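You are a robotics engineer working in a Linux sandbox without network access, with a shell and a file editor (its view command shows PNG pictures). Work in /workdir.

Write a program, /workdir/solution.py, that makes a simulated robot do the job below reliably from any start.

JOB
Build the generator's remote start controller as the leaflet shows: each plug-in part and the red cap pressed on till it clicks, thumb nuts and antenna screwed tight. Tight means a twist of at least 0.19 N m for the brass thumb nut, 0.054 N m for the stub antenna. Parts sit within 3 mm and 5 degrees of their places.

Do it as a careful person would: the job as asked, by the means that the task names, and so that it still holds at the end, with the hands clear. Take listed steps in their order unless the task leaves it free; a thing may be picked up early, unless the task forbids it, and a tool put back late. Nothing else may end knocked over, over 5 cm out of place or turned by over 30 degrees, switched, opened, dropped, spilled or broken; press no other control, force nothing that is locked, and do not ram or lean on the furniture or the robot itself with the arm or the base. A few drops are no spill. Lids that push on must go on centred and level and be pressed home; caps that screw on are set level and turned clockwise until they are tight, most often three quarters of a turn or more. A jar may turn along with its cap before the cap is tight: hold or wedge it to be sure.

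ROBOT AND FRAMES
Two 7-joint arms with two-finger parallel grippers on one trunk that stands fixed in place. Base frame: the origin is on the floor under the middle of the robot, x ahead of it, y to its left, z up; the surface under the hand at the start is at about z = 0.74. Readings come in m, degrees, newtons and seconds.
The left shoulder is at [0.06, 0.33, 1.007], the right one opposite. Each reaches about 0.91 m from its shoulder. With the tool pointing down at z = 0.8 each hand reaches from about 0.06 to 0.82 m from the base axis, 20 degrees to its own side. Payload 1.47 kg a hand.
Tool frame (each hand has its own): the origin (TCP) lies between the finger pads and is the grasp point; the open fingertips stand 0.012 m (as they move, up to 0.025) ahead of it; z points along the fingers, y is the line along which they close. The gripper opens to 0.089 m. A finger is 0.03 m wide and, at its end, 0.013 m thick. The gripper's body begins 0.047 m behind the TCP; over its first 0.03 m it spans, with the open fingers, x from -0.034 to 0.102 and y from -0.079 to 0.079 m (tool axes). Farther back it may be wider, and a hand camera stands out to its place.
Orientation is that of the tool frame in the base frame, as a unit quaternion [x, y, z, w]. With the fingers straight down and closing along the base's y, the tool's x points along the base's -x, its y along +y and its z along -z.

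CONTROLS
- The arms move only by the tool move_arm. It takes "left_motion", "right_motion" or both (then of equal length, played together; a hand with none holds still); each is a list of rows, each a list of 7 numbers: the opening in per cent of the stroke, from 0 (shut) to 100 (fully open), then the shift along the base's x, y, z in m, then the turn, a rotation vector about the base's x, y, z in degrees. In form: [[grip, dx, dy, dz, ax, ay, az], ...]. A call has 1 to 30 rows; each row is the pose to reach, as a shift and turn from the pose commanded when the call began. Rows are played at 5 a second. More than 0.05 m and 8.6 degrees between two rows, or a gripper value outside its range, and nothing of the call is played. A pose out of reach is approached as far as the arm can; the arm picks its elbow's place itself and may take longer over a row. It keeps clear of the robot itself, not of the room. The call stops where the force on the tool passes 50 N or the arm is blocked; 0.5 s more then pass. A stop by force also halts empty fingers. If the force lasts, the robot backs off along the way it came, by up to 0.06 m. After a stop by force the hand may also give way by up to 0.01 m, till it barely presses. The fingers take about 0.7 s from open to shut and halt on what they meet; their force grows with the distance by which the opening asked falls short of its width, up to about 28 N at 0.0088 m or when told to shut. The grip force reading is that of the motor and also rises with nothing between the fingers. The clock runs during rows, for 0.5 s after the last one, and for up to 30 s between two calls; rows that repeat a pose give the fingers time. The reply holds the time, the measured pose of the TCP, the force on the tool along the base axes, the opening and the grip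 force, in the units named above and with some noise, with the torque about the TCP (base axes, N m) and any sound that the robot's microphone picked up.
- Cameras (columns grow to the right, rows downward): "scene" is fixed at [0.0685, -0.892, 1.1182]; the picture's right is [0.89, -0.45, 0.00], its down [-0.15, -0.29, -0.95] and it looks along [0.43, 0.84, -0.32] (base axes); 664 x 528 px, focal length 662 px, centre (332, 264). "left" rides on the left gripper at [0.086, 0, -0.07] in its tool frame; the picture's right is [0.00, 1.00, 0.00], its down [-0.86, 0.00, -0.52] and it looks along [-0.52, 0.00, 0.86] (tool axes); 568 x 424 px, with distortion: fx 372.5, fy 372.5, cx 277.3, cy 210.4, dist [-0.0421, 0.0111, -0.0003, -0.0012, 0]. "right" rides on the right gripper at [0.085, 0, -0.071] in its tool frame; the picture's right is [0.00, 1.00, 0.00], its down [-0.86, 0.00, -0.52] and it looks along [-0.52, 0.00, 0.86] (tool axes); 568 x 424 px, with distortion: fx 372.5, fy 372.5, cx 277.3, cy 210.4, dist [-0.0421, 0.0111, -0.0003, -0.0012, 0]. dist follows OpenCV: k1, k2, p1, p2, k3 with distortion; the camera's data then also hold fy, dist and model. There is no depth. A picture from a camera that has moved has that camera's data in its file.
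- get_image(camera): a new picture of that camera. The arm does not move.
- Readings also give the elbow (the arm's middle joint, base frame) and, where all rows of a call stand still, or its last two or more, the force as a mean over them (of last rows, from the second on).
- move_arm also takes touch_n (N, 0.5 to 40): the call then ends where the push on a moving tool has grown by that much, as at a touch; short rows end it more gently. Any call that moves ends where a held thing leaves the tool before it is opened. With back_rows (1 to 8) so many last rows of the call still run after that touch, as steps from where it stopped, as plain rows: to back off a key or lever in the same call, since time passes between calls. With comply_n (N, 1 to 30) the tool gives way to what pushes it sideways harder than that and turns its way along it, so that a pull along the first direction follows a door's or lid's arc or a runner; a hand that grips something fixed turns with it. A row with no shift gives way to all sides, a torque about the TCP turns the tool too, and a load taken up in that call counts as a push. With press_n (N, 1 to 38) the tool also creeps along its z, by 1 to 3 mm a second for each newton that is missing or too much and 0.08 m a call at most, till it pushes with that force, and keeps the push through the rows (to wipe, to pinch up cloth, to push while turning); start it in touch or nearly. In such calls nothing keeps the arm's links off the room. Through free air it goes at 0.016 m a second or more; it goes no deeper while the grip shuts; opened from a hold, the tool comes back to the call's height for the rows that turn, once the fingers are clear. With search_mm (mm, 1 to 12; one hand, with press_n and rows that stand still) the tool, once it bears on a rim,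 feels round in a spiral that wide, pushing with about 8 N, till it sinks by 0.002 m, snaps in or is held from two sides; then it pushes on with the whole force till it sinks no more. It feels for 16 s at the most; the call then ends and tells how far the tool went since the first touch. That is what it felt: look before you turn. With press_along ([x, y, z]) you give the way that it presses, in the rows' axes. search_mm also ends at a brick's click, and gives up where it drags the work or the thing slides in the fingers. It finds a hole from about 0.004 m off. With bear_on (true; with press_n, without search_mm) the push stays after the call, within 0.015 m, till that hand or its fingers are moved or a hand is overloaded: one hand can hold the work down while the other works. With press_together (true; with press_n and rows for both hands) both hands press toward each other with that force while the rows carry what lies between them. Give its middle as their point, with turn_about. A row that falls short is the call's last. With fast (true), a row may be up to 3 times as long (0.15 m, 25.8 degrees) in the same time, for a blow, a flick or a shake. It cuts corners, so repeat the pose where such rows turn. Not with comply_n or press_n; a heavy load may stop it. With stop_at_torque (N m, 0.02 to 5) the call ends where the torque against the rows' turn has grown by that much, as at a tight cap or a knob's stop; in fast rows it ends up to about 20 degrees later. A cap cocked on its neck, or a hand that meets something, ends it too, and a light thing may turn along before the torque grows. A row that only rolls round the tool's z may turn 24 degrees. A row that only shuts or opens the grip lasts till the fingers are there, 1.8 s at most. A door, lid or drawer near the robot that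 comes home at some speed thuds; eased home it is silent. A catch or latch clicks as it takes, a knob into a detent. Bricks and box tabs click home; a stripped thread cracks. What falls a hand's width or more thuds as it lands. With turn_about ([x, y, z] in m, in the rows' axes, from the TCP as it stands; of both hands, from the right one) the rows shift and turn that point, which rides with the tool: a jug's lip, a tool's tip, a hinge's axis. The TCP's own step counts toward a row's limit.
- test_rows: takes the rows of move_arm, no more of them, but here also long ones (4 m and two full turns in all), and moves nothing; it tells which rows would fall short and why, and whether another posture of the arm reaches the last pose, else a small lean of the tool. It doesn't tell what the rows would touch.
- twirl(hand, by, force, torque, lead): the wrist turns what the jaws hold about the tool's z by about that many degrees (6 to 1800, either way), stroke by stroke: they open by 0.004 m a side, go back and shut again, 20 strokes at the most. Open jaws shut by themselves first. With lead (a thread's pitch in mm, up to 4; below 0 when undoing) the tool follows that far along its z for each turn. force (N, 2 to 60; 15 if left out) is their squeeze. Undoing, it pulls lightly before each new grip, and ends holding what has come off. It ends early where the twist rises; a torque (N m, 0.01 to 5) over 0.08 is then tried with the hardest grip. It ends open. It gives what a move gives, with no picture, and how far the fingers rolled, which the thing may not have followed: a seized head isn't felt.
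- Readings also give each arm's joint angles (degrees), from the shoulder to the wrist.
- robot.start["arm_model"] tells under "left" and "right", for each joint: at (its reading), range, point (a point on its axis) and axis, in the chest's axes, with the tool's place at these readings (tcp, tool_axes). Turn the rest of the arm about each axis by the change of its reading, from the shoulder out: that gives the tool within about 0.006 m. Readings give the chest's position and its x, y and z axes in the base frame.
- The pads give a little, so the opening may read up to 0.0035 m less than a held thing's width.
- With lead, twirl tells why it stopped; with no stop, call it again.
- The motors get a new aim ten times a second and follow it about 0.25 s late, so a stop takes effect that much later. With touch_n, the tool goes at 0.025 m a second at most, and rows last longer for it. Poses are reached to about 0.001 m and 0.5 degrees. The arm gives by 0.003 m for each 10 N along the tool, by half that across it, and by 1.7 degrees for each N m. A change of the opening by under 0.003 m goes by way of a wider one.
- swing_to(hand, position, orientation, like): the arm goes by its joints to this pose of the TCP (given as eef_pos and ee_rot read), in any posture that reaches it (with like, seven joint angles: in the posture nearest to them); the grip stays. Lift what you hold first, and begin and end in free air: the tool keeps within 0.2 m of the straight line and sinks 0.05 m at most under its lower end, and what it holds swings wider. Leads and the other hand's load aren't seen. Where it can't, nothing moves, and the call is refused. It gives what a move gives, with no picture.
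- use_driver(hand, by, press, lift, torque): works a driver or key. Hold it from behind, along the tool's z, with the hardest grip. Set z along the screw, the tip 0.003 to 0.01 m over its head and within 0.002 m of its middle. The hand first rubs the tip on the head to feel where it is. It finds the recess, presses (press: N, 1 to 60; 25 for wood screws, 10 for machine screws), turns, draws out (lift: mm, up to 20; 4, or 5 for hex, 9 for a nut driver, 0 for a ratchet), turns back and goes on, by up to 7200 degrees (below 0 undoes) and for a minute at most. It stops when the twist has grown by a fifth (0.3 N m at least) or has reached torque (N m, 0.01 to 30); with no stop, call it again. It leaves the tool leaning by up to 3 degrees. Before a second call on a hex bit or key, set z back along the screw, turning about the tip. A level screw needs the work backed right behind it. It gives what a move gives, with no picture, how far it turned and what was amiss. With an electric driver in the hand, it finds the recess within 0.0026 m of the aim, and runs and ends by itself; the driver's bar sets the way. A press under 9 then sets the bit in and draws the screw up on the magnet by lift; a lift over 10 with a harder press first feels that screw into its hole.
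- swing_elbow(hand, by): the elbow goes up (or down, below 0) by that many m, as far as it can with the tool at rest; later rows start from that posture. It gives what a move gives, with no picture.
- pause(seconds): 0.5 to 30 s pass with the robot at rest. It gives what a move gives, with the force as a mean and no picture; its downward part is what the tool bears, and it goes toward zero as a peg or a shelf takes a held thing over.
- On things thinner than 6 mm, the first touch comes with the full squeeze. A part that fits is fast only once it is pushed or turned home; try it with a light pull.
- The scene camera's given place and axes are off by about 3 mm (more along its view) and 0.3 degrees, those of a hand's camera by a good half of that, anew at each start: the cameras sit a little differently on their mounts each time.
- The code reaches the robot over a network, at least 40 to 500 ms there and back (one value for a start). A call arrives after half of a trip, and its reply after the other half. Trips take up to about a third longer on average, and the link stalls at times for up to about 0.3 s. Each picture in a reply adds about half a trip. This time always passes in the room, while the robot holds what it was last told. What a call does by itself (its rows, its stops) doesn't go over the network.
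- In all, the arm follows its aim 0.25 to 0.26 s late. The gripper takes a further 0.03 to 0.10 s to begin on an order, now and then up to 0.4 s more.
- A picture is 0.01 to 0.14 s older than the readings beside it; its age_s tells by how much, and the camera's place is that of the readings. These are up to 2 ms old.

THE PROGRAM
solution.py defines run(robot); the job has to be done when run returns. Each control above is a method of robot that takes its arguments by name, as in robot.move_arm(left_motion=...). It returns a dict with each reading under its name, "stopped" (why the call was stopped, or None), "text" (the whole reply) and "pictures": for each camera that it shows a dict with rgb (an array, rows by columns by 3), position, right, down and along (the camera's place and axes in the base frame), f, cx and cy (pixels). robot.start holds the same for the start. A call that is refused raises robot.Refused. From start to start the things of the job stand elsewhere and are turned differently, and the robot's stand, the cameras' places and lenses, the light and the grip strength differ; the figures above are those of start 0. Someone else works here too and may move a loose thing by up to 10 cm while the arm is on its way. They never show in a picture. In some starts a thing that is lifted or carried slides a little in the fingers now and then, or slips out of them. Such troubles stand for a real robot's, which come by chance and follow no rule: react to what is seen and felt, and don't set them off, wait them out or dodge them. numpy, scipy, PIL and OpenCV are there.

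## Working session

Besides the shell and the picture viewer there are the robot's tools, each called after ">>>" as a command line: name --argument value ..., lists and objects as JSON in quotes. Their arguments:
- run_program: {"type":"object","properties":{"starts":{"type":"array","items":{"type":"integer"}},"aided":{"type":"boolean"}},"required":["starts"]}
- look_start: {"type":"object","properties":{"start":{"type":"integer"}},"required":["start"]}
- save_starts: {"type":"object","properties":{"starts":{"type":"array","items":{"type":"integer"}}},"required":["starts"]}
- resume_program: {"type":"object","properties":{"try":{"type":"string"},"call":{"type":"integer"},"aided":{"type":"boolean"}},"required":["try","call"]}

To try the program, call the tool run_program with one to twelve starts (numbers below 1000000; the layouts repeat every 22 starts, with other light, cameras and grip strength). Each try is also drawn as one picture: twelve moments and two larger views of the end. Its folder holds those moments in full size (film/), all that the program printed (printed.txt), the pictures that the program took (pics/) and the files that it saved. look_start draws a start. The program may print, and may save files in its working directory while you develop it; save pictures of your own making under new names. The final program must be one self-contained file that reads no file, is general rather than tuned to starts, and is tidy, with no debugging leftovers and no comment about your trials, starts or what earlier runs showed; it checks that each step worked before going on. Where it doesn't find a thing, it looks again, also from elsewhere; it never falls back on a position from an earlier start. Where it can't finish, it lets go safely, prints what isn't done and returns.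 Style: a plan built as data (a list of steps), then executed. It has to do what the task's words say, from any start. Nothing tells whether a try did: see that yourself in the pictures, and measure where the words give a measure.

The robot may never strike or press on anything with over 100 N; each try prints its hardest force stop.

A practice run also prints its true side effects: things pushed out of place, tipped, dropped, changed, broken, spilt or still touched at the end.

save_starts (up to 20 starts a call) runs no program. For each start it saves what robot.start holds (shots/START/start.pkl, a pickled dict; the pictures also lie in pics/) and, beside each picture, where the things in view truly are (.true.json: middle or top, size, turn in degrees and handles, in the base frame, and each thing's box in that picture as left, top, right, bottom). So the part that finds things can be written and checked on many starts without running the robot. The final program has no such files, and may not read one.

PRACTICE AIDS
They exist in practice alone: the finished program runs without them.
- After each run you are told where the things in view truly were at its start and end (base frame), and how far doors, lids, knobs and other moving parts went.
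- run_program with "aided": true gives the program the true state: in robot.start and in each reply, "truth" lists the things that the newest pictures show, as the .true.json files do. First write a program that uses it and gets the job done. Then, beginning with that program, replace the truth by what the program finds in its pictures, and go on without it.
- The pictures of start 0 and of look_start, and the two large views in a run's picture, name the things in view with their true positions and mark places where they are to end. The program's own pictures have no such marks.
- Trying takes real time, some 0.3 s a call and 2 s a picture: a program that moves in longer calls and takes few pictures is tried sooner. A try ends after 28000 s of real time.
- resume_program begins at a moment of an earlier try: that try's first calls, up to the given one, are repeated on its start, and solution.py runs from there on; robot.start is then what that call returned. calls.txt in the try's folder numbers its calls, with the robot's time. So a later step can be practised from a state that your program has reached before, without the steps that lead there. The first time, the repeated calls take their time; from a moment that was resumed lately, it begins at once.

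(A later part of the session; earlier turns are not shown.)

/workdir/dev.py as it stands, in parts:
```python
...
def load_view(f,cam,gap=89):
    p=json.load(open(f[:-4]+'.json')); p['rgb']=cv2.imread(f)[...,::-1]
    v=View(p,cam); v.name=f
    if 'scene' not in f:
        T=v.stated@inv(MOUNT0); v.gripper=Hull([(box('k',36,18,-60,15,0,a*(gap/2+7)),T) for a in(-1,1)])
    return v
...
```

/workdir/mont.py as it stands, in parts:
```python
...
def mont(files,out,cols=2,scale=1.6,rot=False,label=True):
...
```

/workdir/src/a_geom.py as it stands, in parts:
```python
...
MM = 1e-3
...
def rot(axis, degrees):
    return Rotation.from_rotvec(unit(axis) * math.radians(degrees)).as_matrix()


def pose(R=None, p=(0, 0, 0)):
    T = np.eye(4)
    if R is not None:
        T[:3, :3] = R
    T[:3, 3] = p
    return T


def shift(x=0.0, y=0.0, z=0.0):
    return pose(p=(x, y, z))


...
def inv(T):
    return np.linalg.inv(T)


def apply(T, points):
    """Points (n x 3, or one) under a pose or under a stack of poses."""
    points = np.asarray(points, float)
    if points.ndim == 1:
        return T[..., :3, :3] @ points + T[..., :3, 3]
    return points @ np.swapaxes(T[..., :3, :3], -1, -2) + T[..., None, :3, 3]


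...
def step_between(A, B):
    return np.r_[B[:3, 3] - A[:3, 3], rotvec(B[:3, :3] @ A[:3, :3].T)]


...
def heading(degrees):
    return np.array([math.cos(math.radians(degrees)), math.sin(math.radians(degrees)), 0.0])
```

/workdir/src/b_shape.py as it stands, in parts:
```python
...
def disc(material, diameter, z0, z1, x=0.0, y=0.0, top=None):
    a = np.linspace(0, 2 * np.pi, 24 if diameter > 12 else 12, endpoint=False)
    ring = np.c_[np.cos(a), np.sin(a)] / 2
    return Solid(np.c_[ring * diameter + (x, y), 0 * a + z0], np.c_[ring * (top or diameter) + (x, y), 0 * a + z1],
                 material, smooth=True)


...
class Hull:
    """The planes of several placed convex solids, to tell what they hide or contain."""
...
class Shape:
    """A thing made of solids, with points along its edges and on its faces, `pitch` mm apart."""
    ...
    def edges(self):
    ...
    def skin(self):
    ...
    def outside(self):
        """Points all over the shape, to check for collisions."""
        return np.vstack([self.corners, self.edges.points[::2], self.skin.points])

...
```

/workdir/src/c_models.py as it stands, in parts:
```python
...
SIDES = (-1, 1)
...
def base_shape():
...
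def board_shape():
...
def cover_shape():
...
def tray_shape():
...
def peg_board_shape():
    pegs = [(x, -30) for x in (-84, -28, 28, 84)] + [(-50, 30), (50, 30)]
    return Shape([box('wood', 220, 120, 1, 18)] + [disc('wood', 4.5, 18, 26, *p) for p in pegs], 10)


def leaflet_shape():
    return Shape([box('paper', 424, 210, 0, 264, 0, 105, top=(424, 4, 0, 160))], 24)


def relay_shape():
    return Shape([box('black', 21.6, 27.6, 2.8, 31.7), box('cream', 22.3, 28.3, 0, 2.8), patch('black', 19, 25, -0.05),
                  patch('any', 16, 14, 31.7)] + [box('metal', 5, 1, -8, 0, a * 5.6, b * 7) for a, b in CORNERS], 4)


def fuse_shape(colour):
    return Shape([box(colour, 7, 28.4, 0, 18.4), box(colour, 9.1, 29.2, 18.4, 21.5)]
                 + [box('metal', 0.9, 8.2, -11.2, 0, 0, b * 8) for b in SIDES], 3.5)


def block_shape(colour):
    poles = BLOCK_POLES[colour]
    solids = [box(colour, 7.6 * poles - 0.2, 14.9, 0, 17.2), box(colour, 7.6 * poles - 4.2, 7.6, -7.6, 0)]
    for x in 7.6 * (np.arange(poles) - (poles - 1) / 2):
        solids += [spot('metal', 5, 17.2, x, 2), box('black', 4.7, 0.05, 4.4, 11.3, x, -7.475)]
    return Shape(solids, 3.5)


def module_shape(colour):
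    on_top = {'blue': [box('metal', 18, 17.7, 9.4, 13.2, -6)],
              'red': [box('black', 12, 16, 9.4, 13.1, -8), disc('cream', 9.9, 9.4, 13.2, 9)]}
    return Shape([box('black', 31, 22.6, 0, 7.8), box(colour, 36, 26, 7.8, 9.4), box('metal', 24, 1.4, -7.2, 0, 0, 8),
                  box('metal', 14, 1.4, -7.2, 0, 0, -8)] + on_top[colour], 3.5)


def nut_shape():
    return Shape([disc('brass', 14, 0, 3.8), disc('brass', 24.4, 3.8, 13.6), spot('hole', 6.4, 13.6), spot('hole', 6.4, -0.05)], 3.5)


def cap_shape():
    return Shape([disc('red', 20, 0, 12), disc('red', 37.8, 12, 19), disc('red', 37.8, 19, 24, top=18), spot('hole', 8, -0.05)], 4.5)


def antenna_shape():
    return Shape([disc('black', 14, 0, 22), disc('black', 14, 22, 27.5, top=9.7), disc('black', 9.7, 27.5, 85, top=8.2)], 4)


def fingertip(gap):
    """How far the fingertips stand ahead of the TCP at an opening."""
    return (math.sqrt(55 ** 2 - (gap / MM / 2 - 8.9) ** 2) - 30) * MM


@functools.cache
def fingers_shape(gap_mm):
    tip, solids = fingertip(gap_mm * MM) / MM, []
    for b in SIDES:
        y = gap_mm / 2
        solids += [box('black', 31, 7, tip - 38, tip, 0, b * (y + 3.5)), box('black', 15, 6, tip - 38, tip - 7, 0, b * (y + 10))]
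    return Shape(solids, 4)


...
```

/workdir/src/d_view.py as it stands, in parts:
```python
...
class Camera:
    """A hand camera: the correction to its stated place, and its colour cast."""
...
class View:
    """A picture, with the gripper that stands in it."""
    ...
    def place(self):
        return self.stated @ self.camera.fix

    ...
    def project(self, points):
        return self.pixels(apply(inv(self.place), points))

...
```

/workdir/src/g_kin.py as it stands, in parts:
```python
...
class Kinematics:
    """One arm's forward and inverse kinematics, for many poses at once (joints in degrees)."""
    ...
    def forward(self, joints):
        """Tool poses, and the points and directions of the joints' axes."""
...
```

View /workdir/start0/pics/000_scene.png

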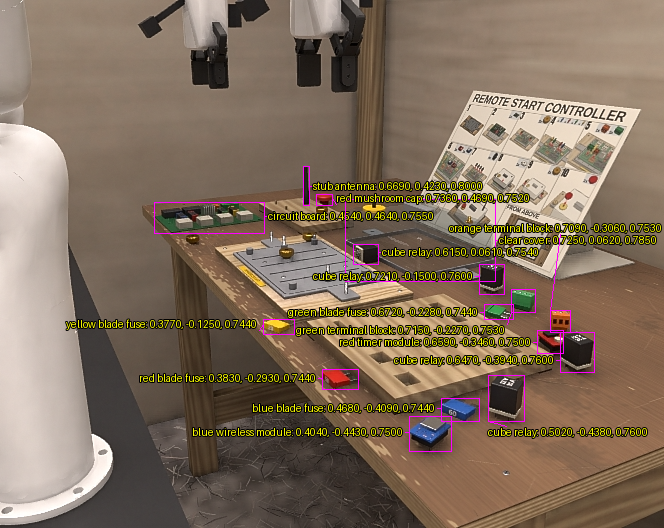

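```bash
cd /workdir && ls v | head -100; cat mont.py; python3 -c "
import json
d=json.load(open('shots/0/pics/000_scene.true.json'))
print(d.keys())
for t in d['things']: print(t)
"; cat solution.py | tail -40
```

```text
a.png
b.png
leaf.png
sc0.png
sc1.png
sc2.png
sc3.png
import cv2, numpy as np, sys
def mont(files,out,cols=2,scale=1.6,rot=False,label=True):
    ims=[]
    for f in files:
        im=cv2.imread(f) if isinstance(f,str) else f
        if rot: im=im[::-1,::-1].copy()
        im=cv2.resize(im,None,fx=scale,fy=scale,interpolation=cv2.INTER_CUBIC if scale>1 else cv2.INTER_AREA)
        if label and isinstance(f,str): cv2.putText(im,f.split('/')[-1],(5,15),0,0.5,(0,255,255),1)
        ims.append(im)
    h=max(i.shape[0] for i in ims); w=max(i.shape[1] for i in ims)
    ims=[np.pad(i,((0,h-i.shape[0]),(0,w-i.shape[1]),(0,0))) for i in ims]
    while len(ims)%cols: ims.append(np.zeros_like(ims[0]))
    cv2.imwrite(out,np.vstack([np.hstack(ims[i:i+cols]) for i in range(0,len(ims),cols)]))
if __name__=='__main__':
    mont(sys.argv[5:],sys.argv[1],int(sys.argv[2]),float(sys.argv[3]),int(sys.argv[4]))
dict_keys(['time_s', 'things'])
{'name': 'circuit board', 'centre': [0.454, 0.464, 0.755], 'size': [0.2, 0.14, 0.03], 'yaw': -179.0, 'tilt': 0, 'foot_top_z': [0.74, 0.77], 'box': [154, 202, 264, 233]}
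{'name': 'clear cover', 'centre': [0.725, 0.062, 0.785], 'size': [0.324, 0.169, 0.09], 'yaw': -87.0, 'tilt': 0, 'foot_top_z': [0.74, 0.83], 'box': [345, 199, 495, 281]}
{'name': 'cube relay', 'centre': [0.647, -0.394, 0.76], 'size': [0.022, 0.028, 0.04], 'yaw': -2.0, 'tilt': 0, 'foot_top_z': [0.74, 0.78], 'box': [560, 332, 594, 372]}
{'name': 'cube relay', 'centre': [0.721, -0.15, 0.76], 'size': [0.022, 0.028, 0.04], 'yaw': -165.0, 'tilt': 0, 'foot_top_z': [0.74, 0.78], 'box': [479, 264, 504, 294]}
{'name': 'cube relay', 'centre': [0.615, 0.061, 0.754], 'size': [0.022, 0.028, 0.04], 'yaw': 87.0, 'tilt': 90, 'foot_top_z': [0.74, 0.768], 'box': [353, 244, 378, 264]}
{'name': 'cube relay', 'centre': [0.502, -0.438, 0.76], 'size': [0.022, 0.028, 0.04], 'yaw': 30.0, 'tilt': 0, 'foot_top_z': [0.74, 0.78], 'box': [488, 375, 524, 421]}
{'name': 'yellow blade fuse', 'centre': [0.377, -0.125, 0.744], 'size': [0.009, 0.03, 0.033], 'yaw': -155.0, 'tilt': 87, 'foot_top_z': [0.738, 0.749], 'box': [263, 319, 294, 334]}
{'name': 'green blade fuse', 'centre': [0.672, -0.228, 0.744], 'size': [0.009, 0.03, 0.033], 'yaw': 120.0, 'tilt': 87, 'foot_top_z': [0.738, 0.749], 'box': [484, 304, 513, 319]}
{'name': 'red blade fuse', 'centre': [0.383, -0.293, 0.744], 'size': [0.009, 0.03, 0.033], 'yaw': -179.0, 'tilt': 87, 'foot_top_z': [0.738, 0.749], 'box': [322, 369, 358, 389]}
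{'name': 'blue blade fuse', 'centre': [0.468, -0.409, 0.744], 'size': [0.009, 0.03, 0.033], 'yaw': -158.0, 'tilt': 87, 'foot_top_z': [0.738, 0.749], 'box': [441, 398, 479, 421]}
{'name': 'green terminal block', 'centre': [0.715, -0.227, 0.753], 'size': [0.03, 0.015, 0.026], 'yaw': 114.0, 'tilt': 0, 'foot_top_z': [0.74, 0.766], 'box': [511, 289, 535, 312]}
{'name': 'orange terminal block', 'centre': [0.709, -0.306, 0.753], 'size': [0.023, 0.015, 0.026], 'yaw': -39.0, 'tilt': 0, 'foot_top_z': [0.74, 0.766], 'box': [550, 310, 570, 332]}
{'name': 'blue wireless module', 'centre': [0.404, -0.443, 0.75], 'size': [0.036, 0.026, 0.021], 'yaw': -158.0, 'tilt': 0, 'foot_top_z': [0.74, 0.761], 'box': [409, 416, 451, 451]}
{'name': 'red timer module', 'centre': [0.659, -0.346, 0.75], 'size': [0.036, 0.026, 0.021], 'yaw': -101.0, 'tilt': 0, 'foot_top_z': [0.74, 0.761], 'box': [537, 330, 563, 353]}
{'name': 'stub antenna', 'centre': [0.669, 0.423, 0.8], 'size': [0.014, 0.014, 0.085], 'yaw': -88.0, 'tilt': 0, 'foot_top_z': [0.758, 0.843], 'box': [303, 166, 309, 205]}
{'name': 'red mushroom cap', 'centre': [0.736, 0.469, 0.752], 'size': [0.038, 0.038, 0.024], 'yaw': 96.0, 'tilt': 0, 'foot_top_z': [0.74, 0.764], 'box': [316, 194, 332, 205]}
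        s.r=r
        extra=[l for l in r['text'].split('\n') if not l.startswith(('left_','right_','chest','time_s','left j','right j'))]
        log(what,h,r['time_s'],r['stopped'],'p',r[h+'_eef_pos'],'F',r[h+'_contact_force'],'T',r[h+'_torque'],'gap',r[h+'_finger_gap'],r[h+'_grasp_force'],extra)
        return r
    def go(s,h,T):
        q,ok=s.K[h].inverse(T[None])
        try:
            s.upd(s.robot.swing_to(hand=h,position=T[:3,3].tolist(),orientation=Rotation.from_matrix(T[:3,:3]).as_quat().tolist(),like=q[0].tolist()),h,'swing')
        except s.robot.Refused as e:
            log('refused',ok,q.round(),e); return False
        return True
    def look(s,h,*a):
        if s.go(h,cam_pose(*a)@inv(s.M[h])):
            s.pic(h,a)
    def pic(s,h,note=''):
        r=s.robot.get_image(camera=h); log('pic',h,s.r['time_s'],note)
        if r.get('truth'): s.truth=r['truth']
        return r
    def tool(s,h): return tool_of(s.r,h)
    def move(s,h,T=None,grip=None,speed=0.2,hold=0,**kw):
        if grip is not None: s.grip[h]=grip
        st=np.zeros(6) if T is None else step_between(s.tool(h),T)
        n=max(1,int(np.ceil(max(np.linalg.norm(st[:3])/(speed*0.2),np.degrees(np.linalg.norm(st[3:]))/8))))
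        rows=[[float(s.grip[h])]+(st[:3]*i/n).tolist()+np.degrees(st[3:]*i/n).tolist() for i in range(1,n+1)]
        rows+=[rows[-1]]*hold
        return s.upd(s.robot.move_arm(**{h+'_motion':rows},**kw),h,'move')
    def rel(s,h,d,**kw):
        return s.move(h,shift(*d)@s.tool(h),**kw)
def run(robot):
    e=Ex(robot)
    bx,by=0.495,0.05
    def cal(h,s):
        for k,(d,el,az) in enumerate(((0.24,45,0),(0.28,88,-s*45),(0.25,45,-s*90),(0.28,88,-s*135),(0.25,55,-s*170),(0.22,70,-s*90),(0.2,30,0),(0.3,65,s*60))):
            e.look(h,[bx,by,0.755],d,el,az)
            if k<3:
                robot.pause(seconds=1.0); e.pic(h)
    e.go('left',down(-30,(0.4,0.4,1.05)))
    cal('right',-1)
    e.go('right',down(30,(0.4,-0.4,1.05)))
    cal('left',1)
```

View /workdir/v/leaf.png

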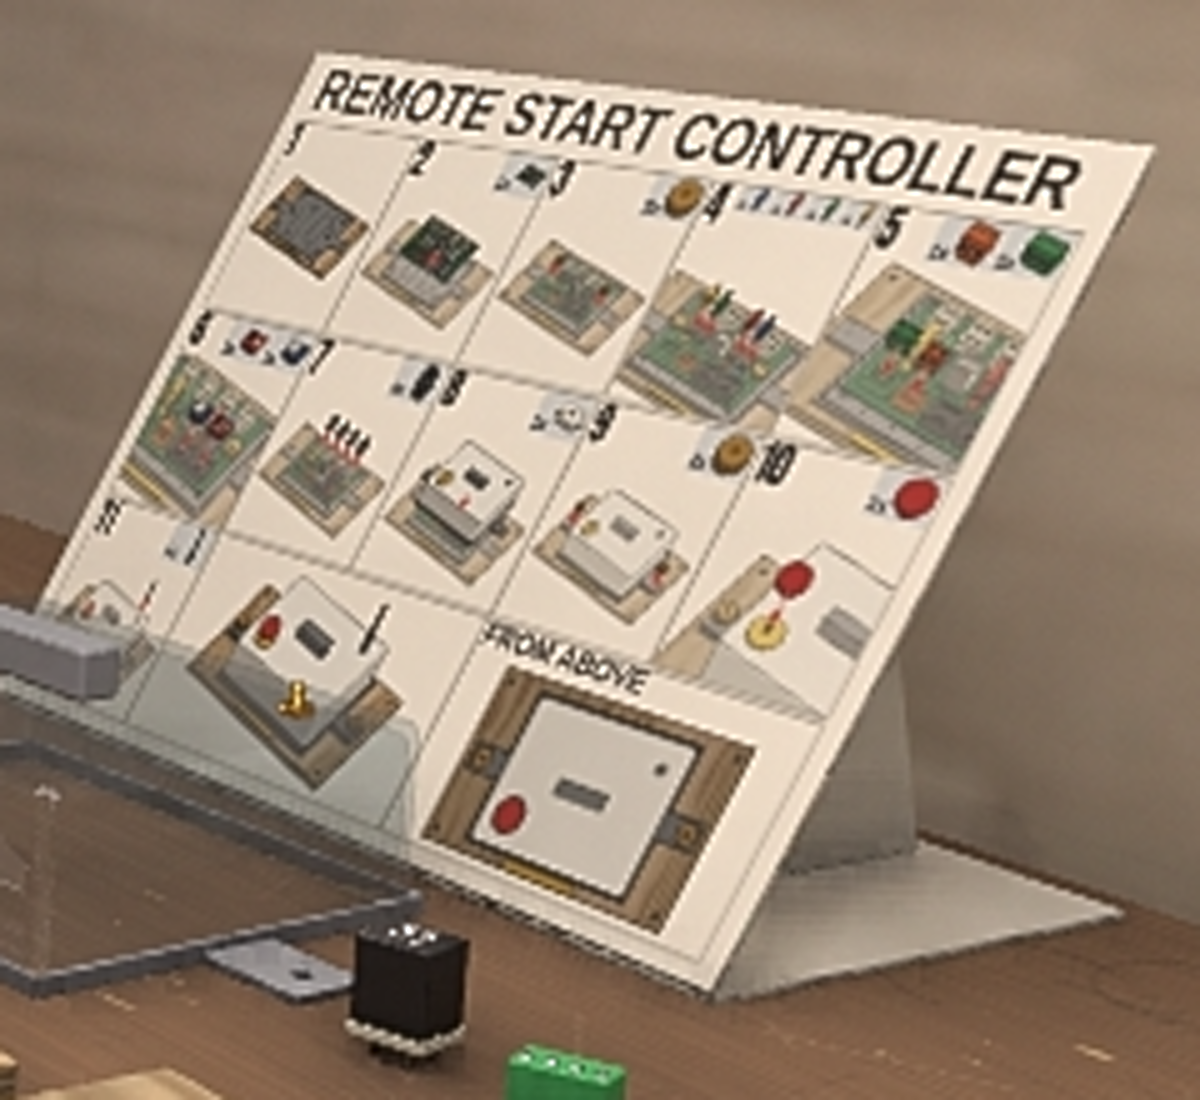

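```bash
cd /workdir && python3 -c "
import json,glob
for st in range(22):
    th={}
    for c in ['scene','left','right']:
        for t in json.load(open(f'/workdir/shots/{st}/pics/000_{c}.true.json'))['things']: th[(t['name'],tuple(t['centre']))]=t
    short={'circuit board':'B','clear cover':'C','cube relay':'R','stub antenna':'A','red mushroom cap':'cap','brass thumb nut':'N'}
    s=[]
    for t in th.values():
        n=short.get(t['name'],t['name'][0]+t['name'].split()[-1][0].upper())
        c=t['centre']
        s.append(f\"{n}({c[0]*100:.0f},{c[1]*100:.0f}\"+(f\",z{t['foot_top_z'][0]*1000-740:.0f}\" if t['foot_top_z'][0]>0.7415 else '')+(f\",t{t['tilt']}\" if t['tilt']>3 and not(85<t['tilt']<89 and 'fuse' in t['name']) else '')+')')
    print(st,' '.join(s))
"
```

```text
0 B(45,46) C(72,6) R(65,-39) R(72,-15) R(62,6,t90) R(50,-44) yF(38,-12) gF(67,-23) rF(38,-29) bF(47,-41) gB(72,-23) oB(71,-31) bM(40,-44) rM(66,-35) A(67,42,z18) cap(74,47)
1 B(46,36) C(72,4) R(73,-25) R(65,-36) R(41,-14) R(45,-42) yF(68,-28) gF(38,-23,t46) rF(56,-47) bF(53,-15) gB(38,-38) oB(51,-45) bM(67,-22) rM(36,-25) A(68,40,z18) cap(75,43)
2 B(44,26) C(72,-4) R(67,-39) R(73,-35) R(66,-48,t90) R(52,-54) yF(52,-24) gF(42,-51) rF(76,-28) bF(59,-57) gB(61,-11,t62) oB(66,-29) bM(67,-25) rM(36,-52) A(67,37,z18) cap(63,30,z18)
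3 B(51,36) C(78,2) R(46,-13,z12) R(42,-45) R(55,-47) R(67,-8,t90) yF(70,-24) gF(65,-3,t122) rF(43,-37) bF(80,-32) gB(60,-20) oB(70,-15,t90) bM(68,-49) rM(70,-38,t79) A(73,39,z18) cap(58,15,z12)
4 B(48,32) C(71,0) R(58,-49) R(70,-26) R(77,-22) R(44,-49) yF(56,-55) gF(73,-38) rF(55,-18,t90) bF(64,-36) gB(39,-19) oB(42,-14,z12) bM(37,-37,t49) rM(73,-31) A(67,42,z18) cap(56,16,z12)
5 B(44,46) C(71,10) R(61,-38,t90) R(47,-10) R(66,-31) R(36,-22) yF(76,-15) gF(68,-10) rF(70,-24) bF(39,-9) gB(78,-17) oB(64,-19) bM(38,-16) rM(54,-3,z12) A(68,48,z18) cap(77,31)
6 B(52,25) C(78,-9) R(64,-12,z12) R(42,-35) R(70,-40) R(67,-20,t90) yF(82,-42) gF(83,-31) rF(70,-29) bF(41,-22) gB(59,-57) oB(42,-28) bM(60,-30,t79) rM(75,-45) A(72,28,z18) cap(66,17,z18)
7 B(51,32) C(76,0) R(64,-11,z12) R(57,-16,z12) R(64,-20,t90) R(67,-47) yF(43,-40) gF(41,-20) rF(59,-50) bF(73,-26) gB(72,-20) oB(50,-19,t90) bM(73,-35) rM(53,-49) A(72,35,z18) cap(76,35,t16)
8 B(46,31) C(71,-4) R(60,-51) R(42,-20,z12) R(53,-55) R(46,-18,z12) yF(70,-25) gF(37,-27) rF(76,-35) bF(67,-43) gB(38,-32) oB(66,-36) bM(48,-24,t38) rM(48,-53) A(70,36,z18) cap(54,10,z12)
9 B(45,27) C(74,-7) R(36,-42) R(46,-23,z12) R(50,-58,t90) R(70,-39,t90) yF(62,-27) gF(46,-30) rF(66,-30) bF(78,-27) gB(65,-43,t90) oB(43,-30) bM(65,-48) rM(55,-57) A(68,28,z18) cap(69,14,z18)
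10 B(46,35) C(72,2) R(69,-26) R(67,-32) R(62,-16,t90) R(54,-49) yF(40,-20) gF(68,-49) rF(38,-26) bF(57,-18,t122) gB(43,-49) oB(73,-22) bM(64,-25,t64) rM(38,-12) A(68,42,z18) cap(50,6,z15,t10)
11 B(49,30) C(76,-0) R(64,-25,z13) R(76,-24) R(74,-30) R(48,-13,z12) yF(42,-20) gF(56,-19,t58) rF(77,-42) bF(46,-47) gB(43,-48) oB(58,-15,z12) bM(43,-5,t64) rM(60,-45,t45) A(72,38,z18) cap(77,24,z18)
12 B(42,30) C(68,-8) R(50,-30) R(58,-43) R(39,-23,z12) R(54,-60,t90) yF(73,-43) gF(30,-41) rF(70,-32) bF(33,-25,t81) gB(32,-5) oB(65,-38) bM(52,-56) rM(43,-56) A(62,28,z18) cap(52,-17,z18)
13 B(45,24) C(73,-10) R(67,-46) R(50,-58) R(44,-24,z12) R(75,-31) yF(52,-29,t107) gF(79,-35) rF(56,-58) bF(38,-45) gB(40,-56) oB(71,-40) bM(66,-57) rM(38,-29) A(69,29,z18) cap(59,6,z12)
14 B(51,32) C(77,-6) R(63,-55,t90) R(71,-30,t90) R(55,-55) R(55,-25,t90) yF(42,-22) gF(49,-55) rF(62,-24) bF(43,-37) gB(80,-26) oB(69,-26) bM(76,-32) rM(72,-38) A(76,34,z18) cap(52,-1,z18)
15 B(52,29) C(77,-8) R(69,-46) R(59,-51) R(72,-29,t90) R(43,-34) yF(78,-39) gF(77,-30) rF(70,-40) bF(42,-15) gB(53,-24) oB(66,-55) bM(43,-23) rM(46,-51) A(79,30,z18) cap(78,39)
16 B(48,44) C(72,4) R(37,-29) R(40,-44,t90) R(64,-18) R(74,-22) yF(64,-35) gF(37,2) rF(38,-23) bF(76,-30) gB(49,-15,t90) oB(50,-45) bM(70,-33) rM(40,-15,t180) A(69,46,z18) cap(65,50,z18)
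17 B(31,28) C(56,0) R(31,-50) R(34,-20) R(59,-19) R(24,-48) yF(22,-32) gF(42,-48) rF(57,-41) bF(52,-29) gB(50,-44) oB(22,-21) bM(58,-28) rM(27,-16,z12) A(53,37,z18) cap(50,15,t180)
18 B(51,30) C(77,-5) R(67,-54) R(63,-19,z12) R(71,-39) R(56,-24,t52) yF(77,-27) gF(58,-56) rF(83,-41) bF(84,-32) gB(67,-25) oB(52,-20,z12) bM(74,-30) rM(52,-53) A(70,37,z18) cap(48,-1,z18)
19 B(51,36) C(77,-0) R(53,-19,t71) R(77,-20) R(70,-29) R(68,-48) yF(72,-19) gF(42,-13) rF(44,-21) bF(41,3) gB(57,-47,t90) oB(56,-50) bM(47,-15,z12) rM(43,-45) A(72,39,z18) cap(82,40)
20 B(51,36) C(77,0) R(70,-20) R(77,-25) R(75,-35) R(69,-43) yF(71,-28) gF(47,-19) rF(55,-49) bF(63,-20) gB(58,-14,z12) oB(56,-20) bM(48,-13,z12) rM(70,-38) A(71,38,z18) cap(79,26)
21 B(43,34) C(69,0) R(56,-47) R(64,-25) R(32,-33,t90) R(43,-49) yF(35,-43) gF(55,-15,t110) rF(75,-22) bF(34,-27) gB(59,-1,t180) oB(64,-30) bM(36,-36,t57) rM(49,-13,z12) A(72,36,z18) cap(50,1,z18)
```

```bash
cd /workdir && python3 - <<'E'
import pickle
d=pickle.load(open('shots/0/start.pkl','rb'))
print(d.keys())
print({k:v for k,v in d['pictures']['left'].items() if k!='rgb'})
import pprint
pprint.pprint(d['arm_model']['right'],width=170,compact=True)
E
cat runs/007_start44/log.txt | head -12; ls runs/007_start44; cat runs/007_start44/calls.txt | head -8
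```

```text
dict_keys(['stopped', 'text', 'time_s', 'left_eef_pos', 'left_ee_rot', 'left_contact_force', 'left_torque', 'left_finger_gap', 'left_grasp_force', 'left_joint angles', 'left_elbow', 'right_eef_pos', 'right_ee_rot', 'right_contact_force', 'right_torque', 'right_finger_gap', 'right_grasp_force', 'right_joint angles', 'right_elbow', 'chest position', 'chest axes', 'pictures', 'arm_model'])
{'position': array([0.3184, 0.225 , 1.1165]), 'right': array([-3.e-04,  1.e+00,  6.e-04]), 'down': array([ 0.8563, -0.    ,  0.5166]), 'along': array([ 5.166e-01,  7.000e-04, -8.563e-01]), 'f': 372.5, 'cx': 277.3, 'cy': 210.4, 'fy': 372.5, 'dist': array([-0.0421,  0.0111, -0.0003, -0.0012,  0.    ]), 'model': 'radial', 'age_s': 0.026}
{'at': [87.02, -18.9, -51.76, 111.61, -15.0, 80.59, -140.69],
 'axis': [[0.0, 0.0, 1.0], [-0.9986, 0.0521, 0.0], [-0.0169, -0.3235, 0.9461], [-0.5794, 0.7743, 0.2544], [0.7638, 0.6247, -0.1621], [-0.6332, 0.774, -0.001],
          [0.0018, 0.0002, -1.0]],
 'point': [[0.06, -0.33, 0.0], [0.06, -0.33, 0.0], [0.0551, -0.4248, 0.2772], [0.0978, -0.3962, 0.2877], [0.3815, -0.19, 0.3061], [0.3815, -0.19, 0.3061],
           [0.4405, -0.1419, 0.2092]],
 'range': [[-175.0, 175.0], [-116.0, 118.0], [-175.0, 175.0], [-3.0, 181.0], [-175.0, 175.0], [-95.0, 178.0], [-175.0, 175.0]],
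 'slides': [False, False, False, False, False, False, False],
 'tcp': [0.4408, -0.1419, 0.0594],
 'tool_axes': [[-1.0, 0.0003, -0.0018], [0.0003, 1.0, 0.0002], [0.0018, 0.0002, -1.0]]}
swing left 6.1 None p [0.4, 0.3998, 1.0499] F [0.2, 0.2, -0.3] T [0.01, 0.04, 0.01] gap 0.0885 0.0 []
swing right 8.7 None p [0.425, 0.0506, 0.8769] F [-0.1, 0.5, 0.3] T [-0.03, 0.0, -0.01] gap 0.0889 0.0 []
pic right 8.7 ([0.495, 0.05, 0.755], 0.24, 45, 0)
pic right 8.7 
refused [False] [[  54.   34.  -11.  136. -169.   76.   -2.]] it found no way there; nothing moved
pic right 8.7 
swing right 18.4 None p [0.4947, -0.0265, 0.8845] F [0.4, -0.4, 0.0] T [0.01, 0.0, 0.0] gap 0.0889 0.0 []
pic right 18.4 ([0.495, 0.05, 0.755], 0.25, 45, 90)
pic right 18.4 
swing right 22.6 None p [0.4724, 0.073, 0.9318] F [1.2, -0.2, 0.0] T [0.0, -0.04, -0.01] gap 0.0889 0.1 []
pic right 22.6 ([0.495, 0.05, 0.755], 0.28, 88, 135)
swing right 25.0 None p [0.5465, 0.0417, 0.8958] F [0.9, -0.3, 0.0] T [0.04, 0.0, 0.03] gap 0.0889 0.0 []
calls.txt
film
film.png
log.txt
pics
printed.txt
solution.py
1 6.1 s swing_to
2 8.7 s swing_to
3 8.8 s get_image
4 10.6 s pause
5 10.8 s get_image
6 12.8 s pause
7 13.0 s get_image
8 18.4 s swing_to
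```

```bash
cd /workdir && ls runs/004_start0/pics | grep png | tr '\n' ' '; python3 mont.py v/a.png 4 0.62 1 $(ls runs/004_start0/pics/*.png | grep -v scene | head -16)
```

```text
000_left.png 000_right.png 000_scene.png 004_right.png 007_right.png 009_right.png 012_right.png 014_right.png 016_right.png 019_right.png 022_left.png 025_left.png 027_left.png 030_left.png 032_left.png 035_left.png 037_left.png 
```

View /workdir/v/a.png

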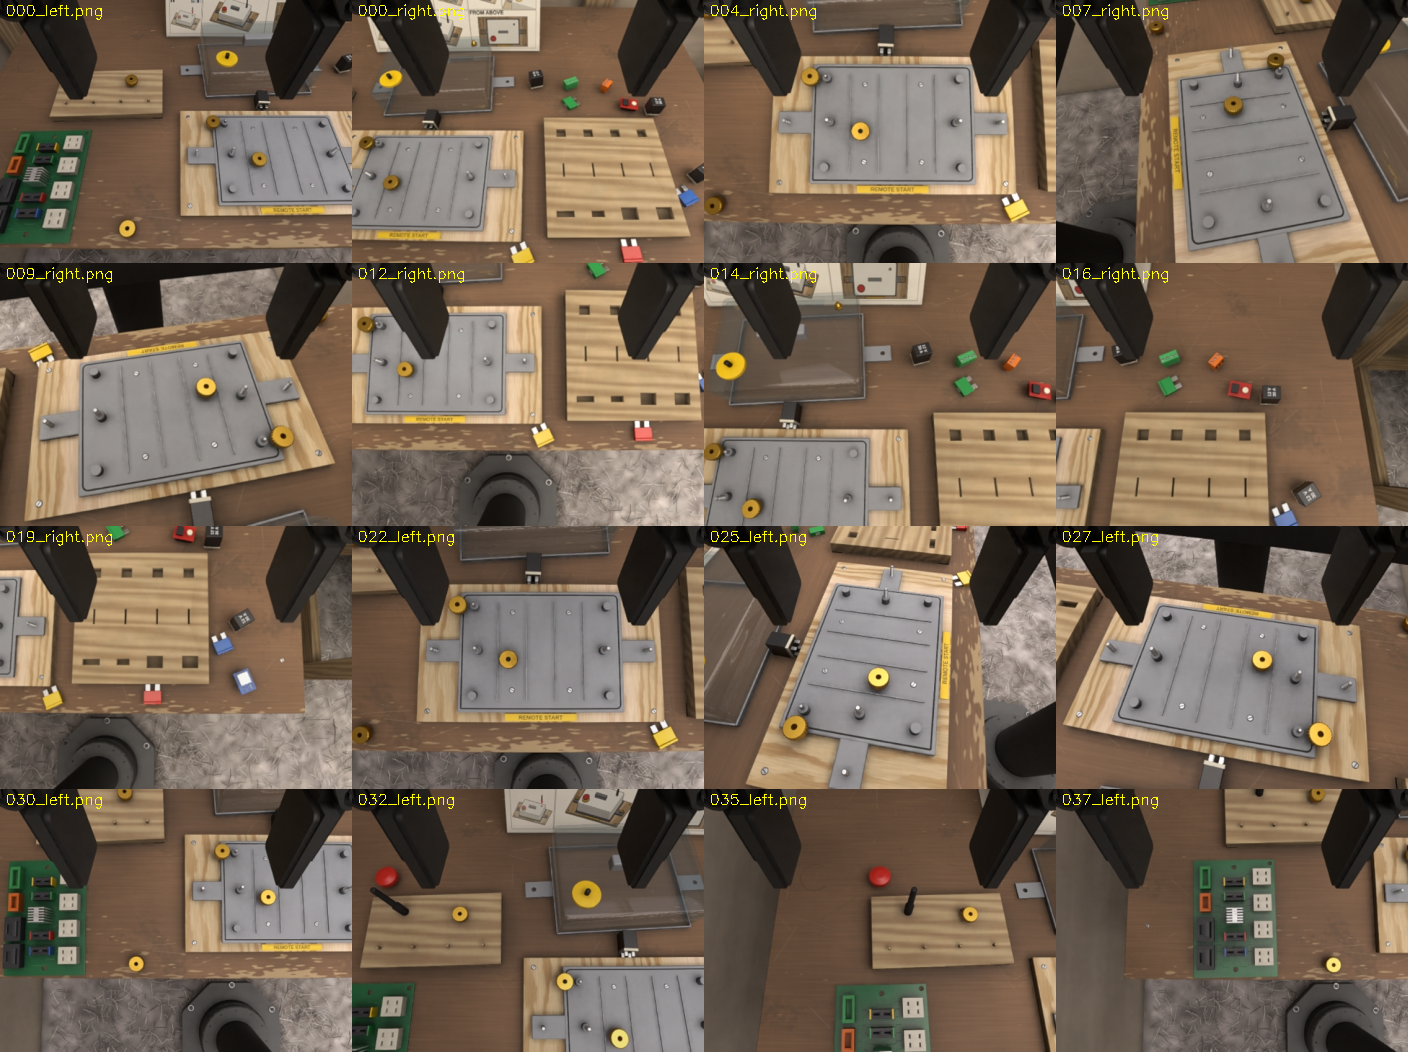

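```bash
cd /workdir && cat > src/f_terrain.py <<'E'

# ---------------------------------------------------------------- what stands on the table

class Thing:
    """A thing of some kind at a pose."""

    def __init__(self, kind, T):
        self.kind, self.name, self.shape, self.T = kind, kind.name, kind.shape, T
        self.fitted = False
        self.raised = None

    @property
    def centre(self):
        return apply(self.T, self.shape.middle)

    def relief(self):
        """The thing's top over the terrain's grid: its first cell and the heights."""
        if self.raised is None or self.raised[0] is not self.T:
            corners = Terrain.cells(apply(self.T, self.shape.corners))
            first = corners.min(0)
            tops = np.zeros(corners.max(0) - first + 1)
            for solid in self.shape.bulk:
                cells = Terrain.cells(apply(self.T, solid.corners))
                (i0, j0), (i1, j1) = cells.min(0), cells.max(0) + 1
                x, y = Terrain.ORIGIN[0] + MM * np.arange(i0, i1)[:, None], Terrain.ORIGIN[1] + MM * np.arange(j0, j1)
                normals = solid.normals @ self.T[:3, :3].T
                top, bottom = np.inf, -np.inf
                for n, offset in zip(normals, solid.offsets + normals @ self.T[:3, 3]):
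                    z = (offset + 0.3 * MM * np.hypot(n[0], n[1]) - n[0] * x - n[1] * y) / (n[2] if abs(n[2]) > 1e-6 else 1e-6)
                    top, bottom = (np.minimum(top, z), bottom) if n[2] >= -1e-6 else (top, np.maximum(bottom, z))
                part = tops[i0 - first[0]:i1 - first[0], j0 - first[1]:j1 - first[1]]
                np.maximum(part, np.where(top >= bottom, top, 0), out=part)
            self.raised = self.T, first, np.round(tops / Terrain.UNIT).astype(np.int16)
        return self.raised[1:]


class Terrain:
    """The height of the table and the things on it, on a 1 mm grid, widened by several radii."""
    ORIGIN, SIZE, UNIT = np.array([0.0, -0.85]), np.array([1200, 1700]), 0.1 * MM
    RADII = (1, 2, 3, 5, 8, 14, 22)

    def __init__(self, table, things):
        self.table = table
        heights = np.full(self.SIZE, round(table / self.UNIT), np.int16)
        for thing in things:
            (i, j), tops = thing.relief()
            part = heights[i:i + tops.shape[0], j:j + tops.shape[1]]
            np.maximum(part, tops, out=part)
        self.layers = {0: heights}
        for radius in range(1, self.RADII[-1] + 1):
            heights = cv2.dilate(heights, cv2.getStructuringElement(cv2.MORPH_CROSS if radius % 2 else cv2.MORPH_RECT, (3, 3)))
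            if radius in self.RADII:
                self.layers[radius] = heights

    @classmethod
    def cells(cls, points):
        return np.clip(((points[..., :2] - cls.ORIGIN) / MM + 0.5).astype(int), 0, cls.SIZE - 1)

    def height(self, points, radius=0):
        cells = self.cells(points)
        return self.layers[radius][cells[..., 0], cells[..., 1]] * self.UNIT

    def room(self, points, steep=1.0):
        """The clearance of each set of points (sets x points x 3). Room below them counts `steep` times."""
        cells = self.cells(points) @ (self.SIZE[1], 1)
        room = np.full(points.shape[:-2], -np.inf)
        for radius, heights in self.layers.items():
            above = (points[..., 2] - heights.ravel()[cells] * self.UNIT).min(-1)
            room = np.maximum(room, np.minimum(radius * MM, steep * above))
        return room
E
cat > src/h_arm.py <<'E'

# ---------------------------------------------------------------- an arm

STROKE = 88.9 * MM


class Trouble(Exception):
    """Something did not go as planned."""


class Arm:
    """One arm with its gripper and camera."""

    def __init__(self, robot, name):
        start = robot.start
        self.robot, self.name, self.side = robot, name, 1 if name == 'left' else -1
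        self.kinematics = Kinematics(start['arm_model'][name], pose(np.array(start['chest axes']).T, start['chest position']))
        self.camera = Camera()
        self.read(start)
        self.mount = inv(self.tool) @ View(start['pictures'][name], self.camera).stated
        self.opening = self.gap
        self.load, self.hold = None, None

    def read(self, reply):
        def value(key):
            return np.array(reply[f'{self.name}_{key}'], float)
        self.tool = pose(Rotation.from_quat(value('ee_rot')).as_matrix(), value('eef_pos'))
        self.joints, self.gap = value('joint angles'), float(value('finger_gap'))
        self.force, self.torque = value('contact_force'), value('torque')
        self.stopped, self.text = reply['stopped'], reply['text']

    def call(self, control, **arguments):
        try:
            self.read(getattr(self.robot, control)(**arguments))
        except self.robot.Refused as refusal:
            raise Trouble(f'{control} was refused: {refusal}') from None

    def play(self, steps, **options):
        """Plays steps (shifts and turns from where the tool stands) as the rows of one call."""
        grip = float(np.clip(100 * self.opening / STROKE, 0, 100))
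        rows = [[grip] + step[:3].tolist() + np.degrees(step[3:]).tolist() for step in np.asarray(steps, float)]
        self.call('move_arm', **{f'{self.name}_motion': rows}, **options)

    def move(self, target, speed=0.2, rest=0, **options):
        """Moves the tool straight to a pose, and stays there for `rest` rows."""
        while True:
            step = step_between(self.tool, target)
            count = max(1, math.ceil(np.linalg.norm(step[:3]) / (0.2 * speed)), math.ceil(math.degrees(np.linalg.norm(step[3:])) / 8))
            shares = np.minimum(np.arange(1, count + rest + 1) / count, 1)
            self.play(shares[:30, None] * step, **options)
            if len(shares) <= 30 or self.stopped:
                return

    def move_by(self, offset, **options):
        self.move(shift(*offset) @ self.tool, **options)

    def set_opening(self, opening):
        self.opening = opening
        self.play(np.zeros((1, 6)))

    def swing(self, target, joints):
        self.call('swing_to', hand=self.name, position=target[:3, 3].tolist(),
                  orientation=Rotation.from_matrix(target[:3, :3]).as_quat().tolist(), like=joints.tolist())

    def picture(self):
        reply = self.robot.get_image(camera=self.name)
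        self.read(reply)
        view = View(reply['pictures'][self.name], self.camera)
        self.tool = view.stated @ inv(self.mount)
        view.gripper = Hull([(solid, self.tool) for solid in fingers_shape(round(self.gap / MM)).solids + knuckles(self.gap / MM)])
        return view

    def looking(self, point, reach, elevation, azimuth):
        """The tool's pose at which the camera looks at a point from `reach` away."""
        along = heading(azimuth) * math.cos(math.radians(elevation)) - Z * math.sin(math.radians(elevation))
        right = heading(azimuth + 90)
        return pose(np.array([right, np.cross(along, right), along]).T, point - reach * along) @ inv(self.mount)

    def room(self, terrain, joints):
        """The clearance of the arm, the gripper and its load in each posture."""
        tools, points, _ = self.kinematics.forward(joints)
        shares = np.linspace(0, 1, 9)[:, None]
        spine = np.concatenate([points[:, None, a] * (1 - shares) + points[:, None, b] * shares for a, b in ((3, 4), (4, 6))], 1)
        around = 0.05 * np.array([X, -X, Y, -Y, -Z])
        parts = [(spine[:, :, None] + around).reshape(len(joints), -1, 3), apply(tools, gripper_outline(round(self.gap / MM)))]
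        if self.load:
            parts.append(apply(tools @ self.hold, self.load.shape.outside[::3]))
        return terrain.room(np.concatenate(parts, 1))
E
python3 - <<'E'
import re
s=open('/workdir/src/c_models.py').read()
old=s[s.index("@functools.cache\ndef palm_shape"):]
new='''def knuckles(gap_mm):
    tip, y = fingertip(gap_mm * MM) / MM, gap_mm / 2
    return [box('black', 30, 32, tip - 70, tip - 33, 0, b * (y + 16), top=(30, 15, 0, b * (y + 7.5))) for b in SIDES]


@functools.cache
def palm_shape(gap_mm):
    """The gripper behind its fingers, with the camera and the wrist."""
    solids = [box('grey', 76, 96, -155, -44, top=(52, 104, 4, 0)), disc('grey', 78, -270, -155), box('black', 16, 176, -86, -40),
              box('black', 26, 38, -120, -80, -44), box('black', 38, 28, -97, -64, 93), box('black', 40, 12, -120, -88, 55)]
    return Shape(solids + knuckles(gap_mm), 11)


@functools.cache
def gripper_outline(gap_mm):
    return np.vstack([fingers_shape(gap_mm).outside[::4], palm_shape(gap_mm).outside[::2]])
'''
open('/workdir/src/c_models.py','w').write(s.replace(old,new))
E
cat > t2.py <<'E'
exec(open('dev.py').read())
t=time.time()
for n,s in dict(f=fingers_shape(30),p=palm_shape(30),b=base_shape(),bo=board_shape(),c=cover_shape(),t=tray_shape(),pg=peg_board_shape(),l=leaflet_shape(),r=relay_shape(),fu=fuse_shape('red'),tb=block_shape('green'),m=module_shape('red'),n=nut_shape(),cap=cap_shape(),a=antenna_shape()).items():
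    t=time.time(); print(n,len(s.edges.points),len(s.skin.points),len(s.outside),round(time.time()-t,3))
th=[Thing(SimpleNamespace(name='x',shape=s),pose(rot(Z,-88),(x,y,0.74))) for s,x,y in ((base_shape(),0.5,0.05),(board_shape(),0.45,0.46),(cover_shape(),0.72,0.06),(leaflet_shape(),0.84,0.06),(tray_shape(),0.5,-0.275))]
for k in range(2):
    t=time.time(); T=Terrain(0.74,th); print(time.time()-t)
cv2.imwrite('v/a.png',np.clip((T.layers[0]-7400)/4,0,255).astype('uint8')[::-2,::-2])
P=np.random.rand(500,2000,3)*0.2+(0.4,0,0.74)
t=time.time(); T.room(P); print(time.time()-t)
E
python3 t2.py
```

```text
f 520 560 852 0.011
p 1180 921 1615 0.028
b 2364 2251 3729 0.074
bo 2192 2260 3532 0.076
c 1752 1038 2098 0.044
t 524 1170 1440 0.013
pg 572 742 1180 0.024
l 274 828 973 0.004
r 446 302 573 0.013
fu 316 202 392 0.008
tb 340 236 422 0.012
m 536 324 656 0.014
n 360 172 448 0.017
cap 540 235 649 0.025
a 804 349 871 0.021
0.05079245567321777
0.16635394096374512
0.10838699340820312
```

```bash
cd /workdir && cat > t2.py <<'E'
exec(open('dev.py').read())
ims=[]
for st in (0,6,13,17,5,9):
    cam=Camera()
    v=load_view(f'shots/{st}/pics/000_scene.png',cam)
    im=v.rgb[...,::-1].copy()
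    for y in (0.4,0.5,0.6,0.7):
        P=np.array([[x,y,0.74] for x in np.arange(0.1,1.3,0.1)])
        for p,u in zip(P,v.project(P)):
            cv2.circle(im,tuple(int(a) for a in u),1,(0,255,255),-1)
        cv2.putText(im,str(y),tuple(int(a) for a in v.project(P[0])-(25,0)),0,0.3,(0,255,255))
    ims.append(im[60:330,:560])
mont(ims,'v/a.png',2,1.3)
E
python3 t2.py
```

```text
(no output)
```

View /workdir/v/a.png

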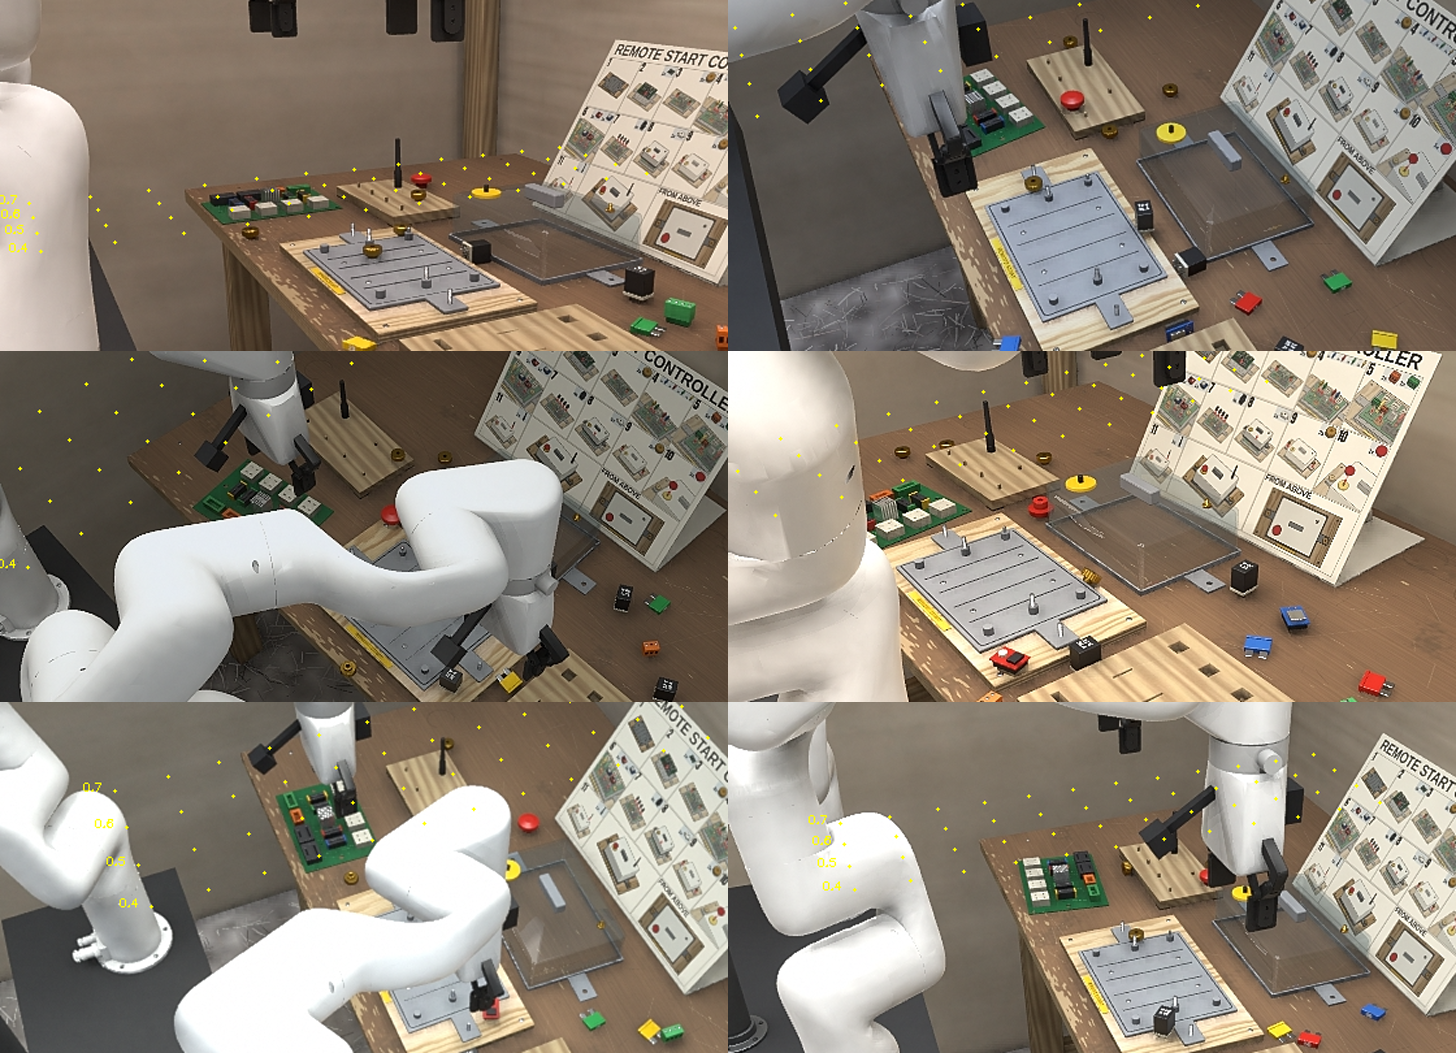

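```bash
cd /workdir && cat > t2.py <<'E'
exec(open('dev.py').read())
def floor(st,pts,z=0):
    v=load_view(f'shots/{st}/pics/000_scene.png',Camera())
    for u in pts:
        d=v.place[:3,:3]@np.r_[(np.array(u)-v.centre)/v.f,1]
        print(st,v.eye+d*(z-v.eye[2])/d[2])
floor(6,[(40,291),(171,256)])
floor(5,[(205/1.3,(908-702)/1.3+60),(300/1.3,(880-702)/1.3+60)])
floor(13,[(262/1.3,(648-351)/1.3+60)])
E
python3 t2.py
```

```text
6 [0.043 0.753 0.   ]
6 [0.467 0.722 0.   ]
5 [0.2   0.994 0.   ]
5 [0.467 0.989 0.   ]
13 [0.473 0.441 0.   ]
```

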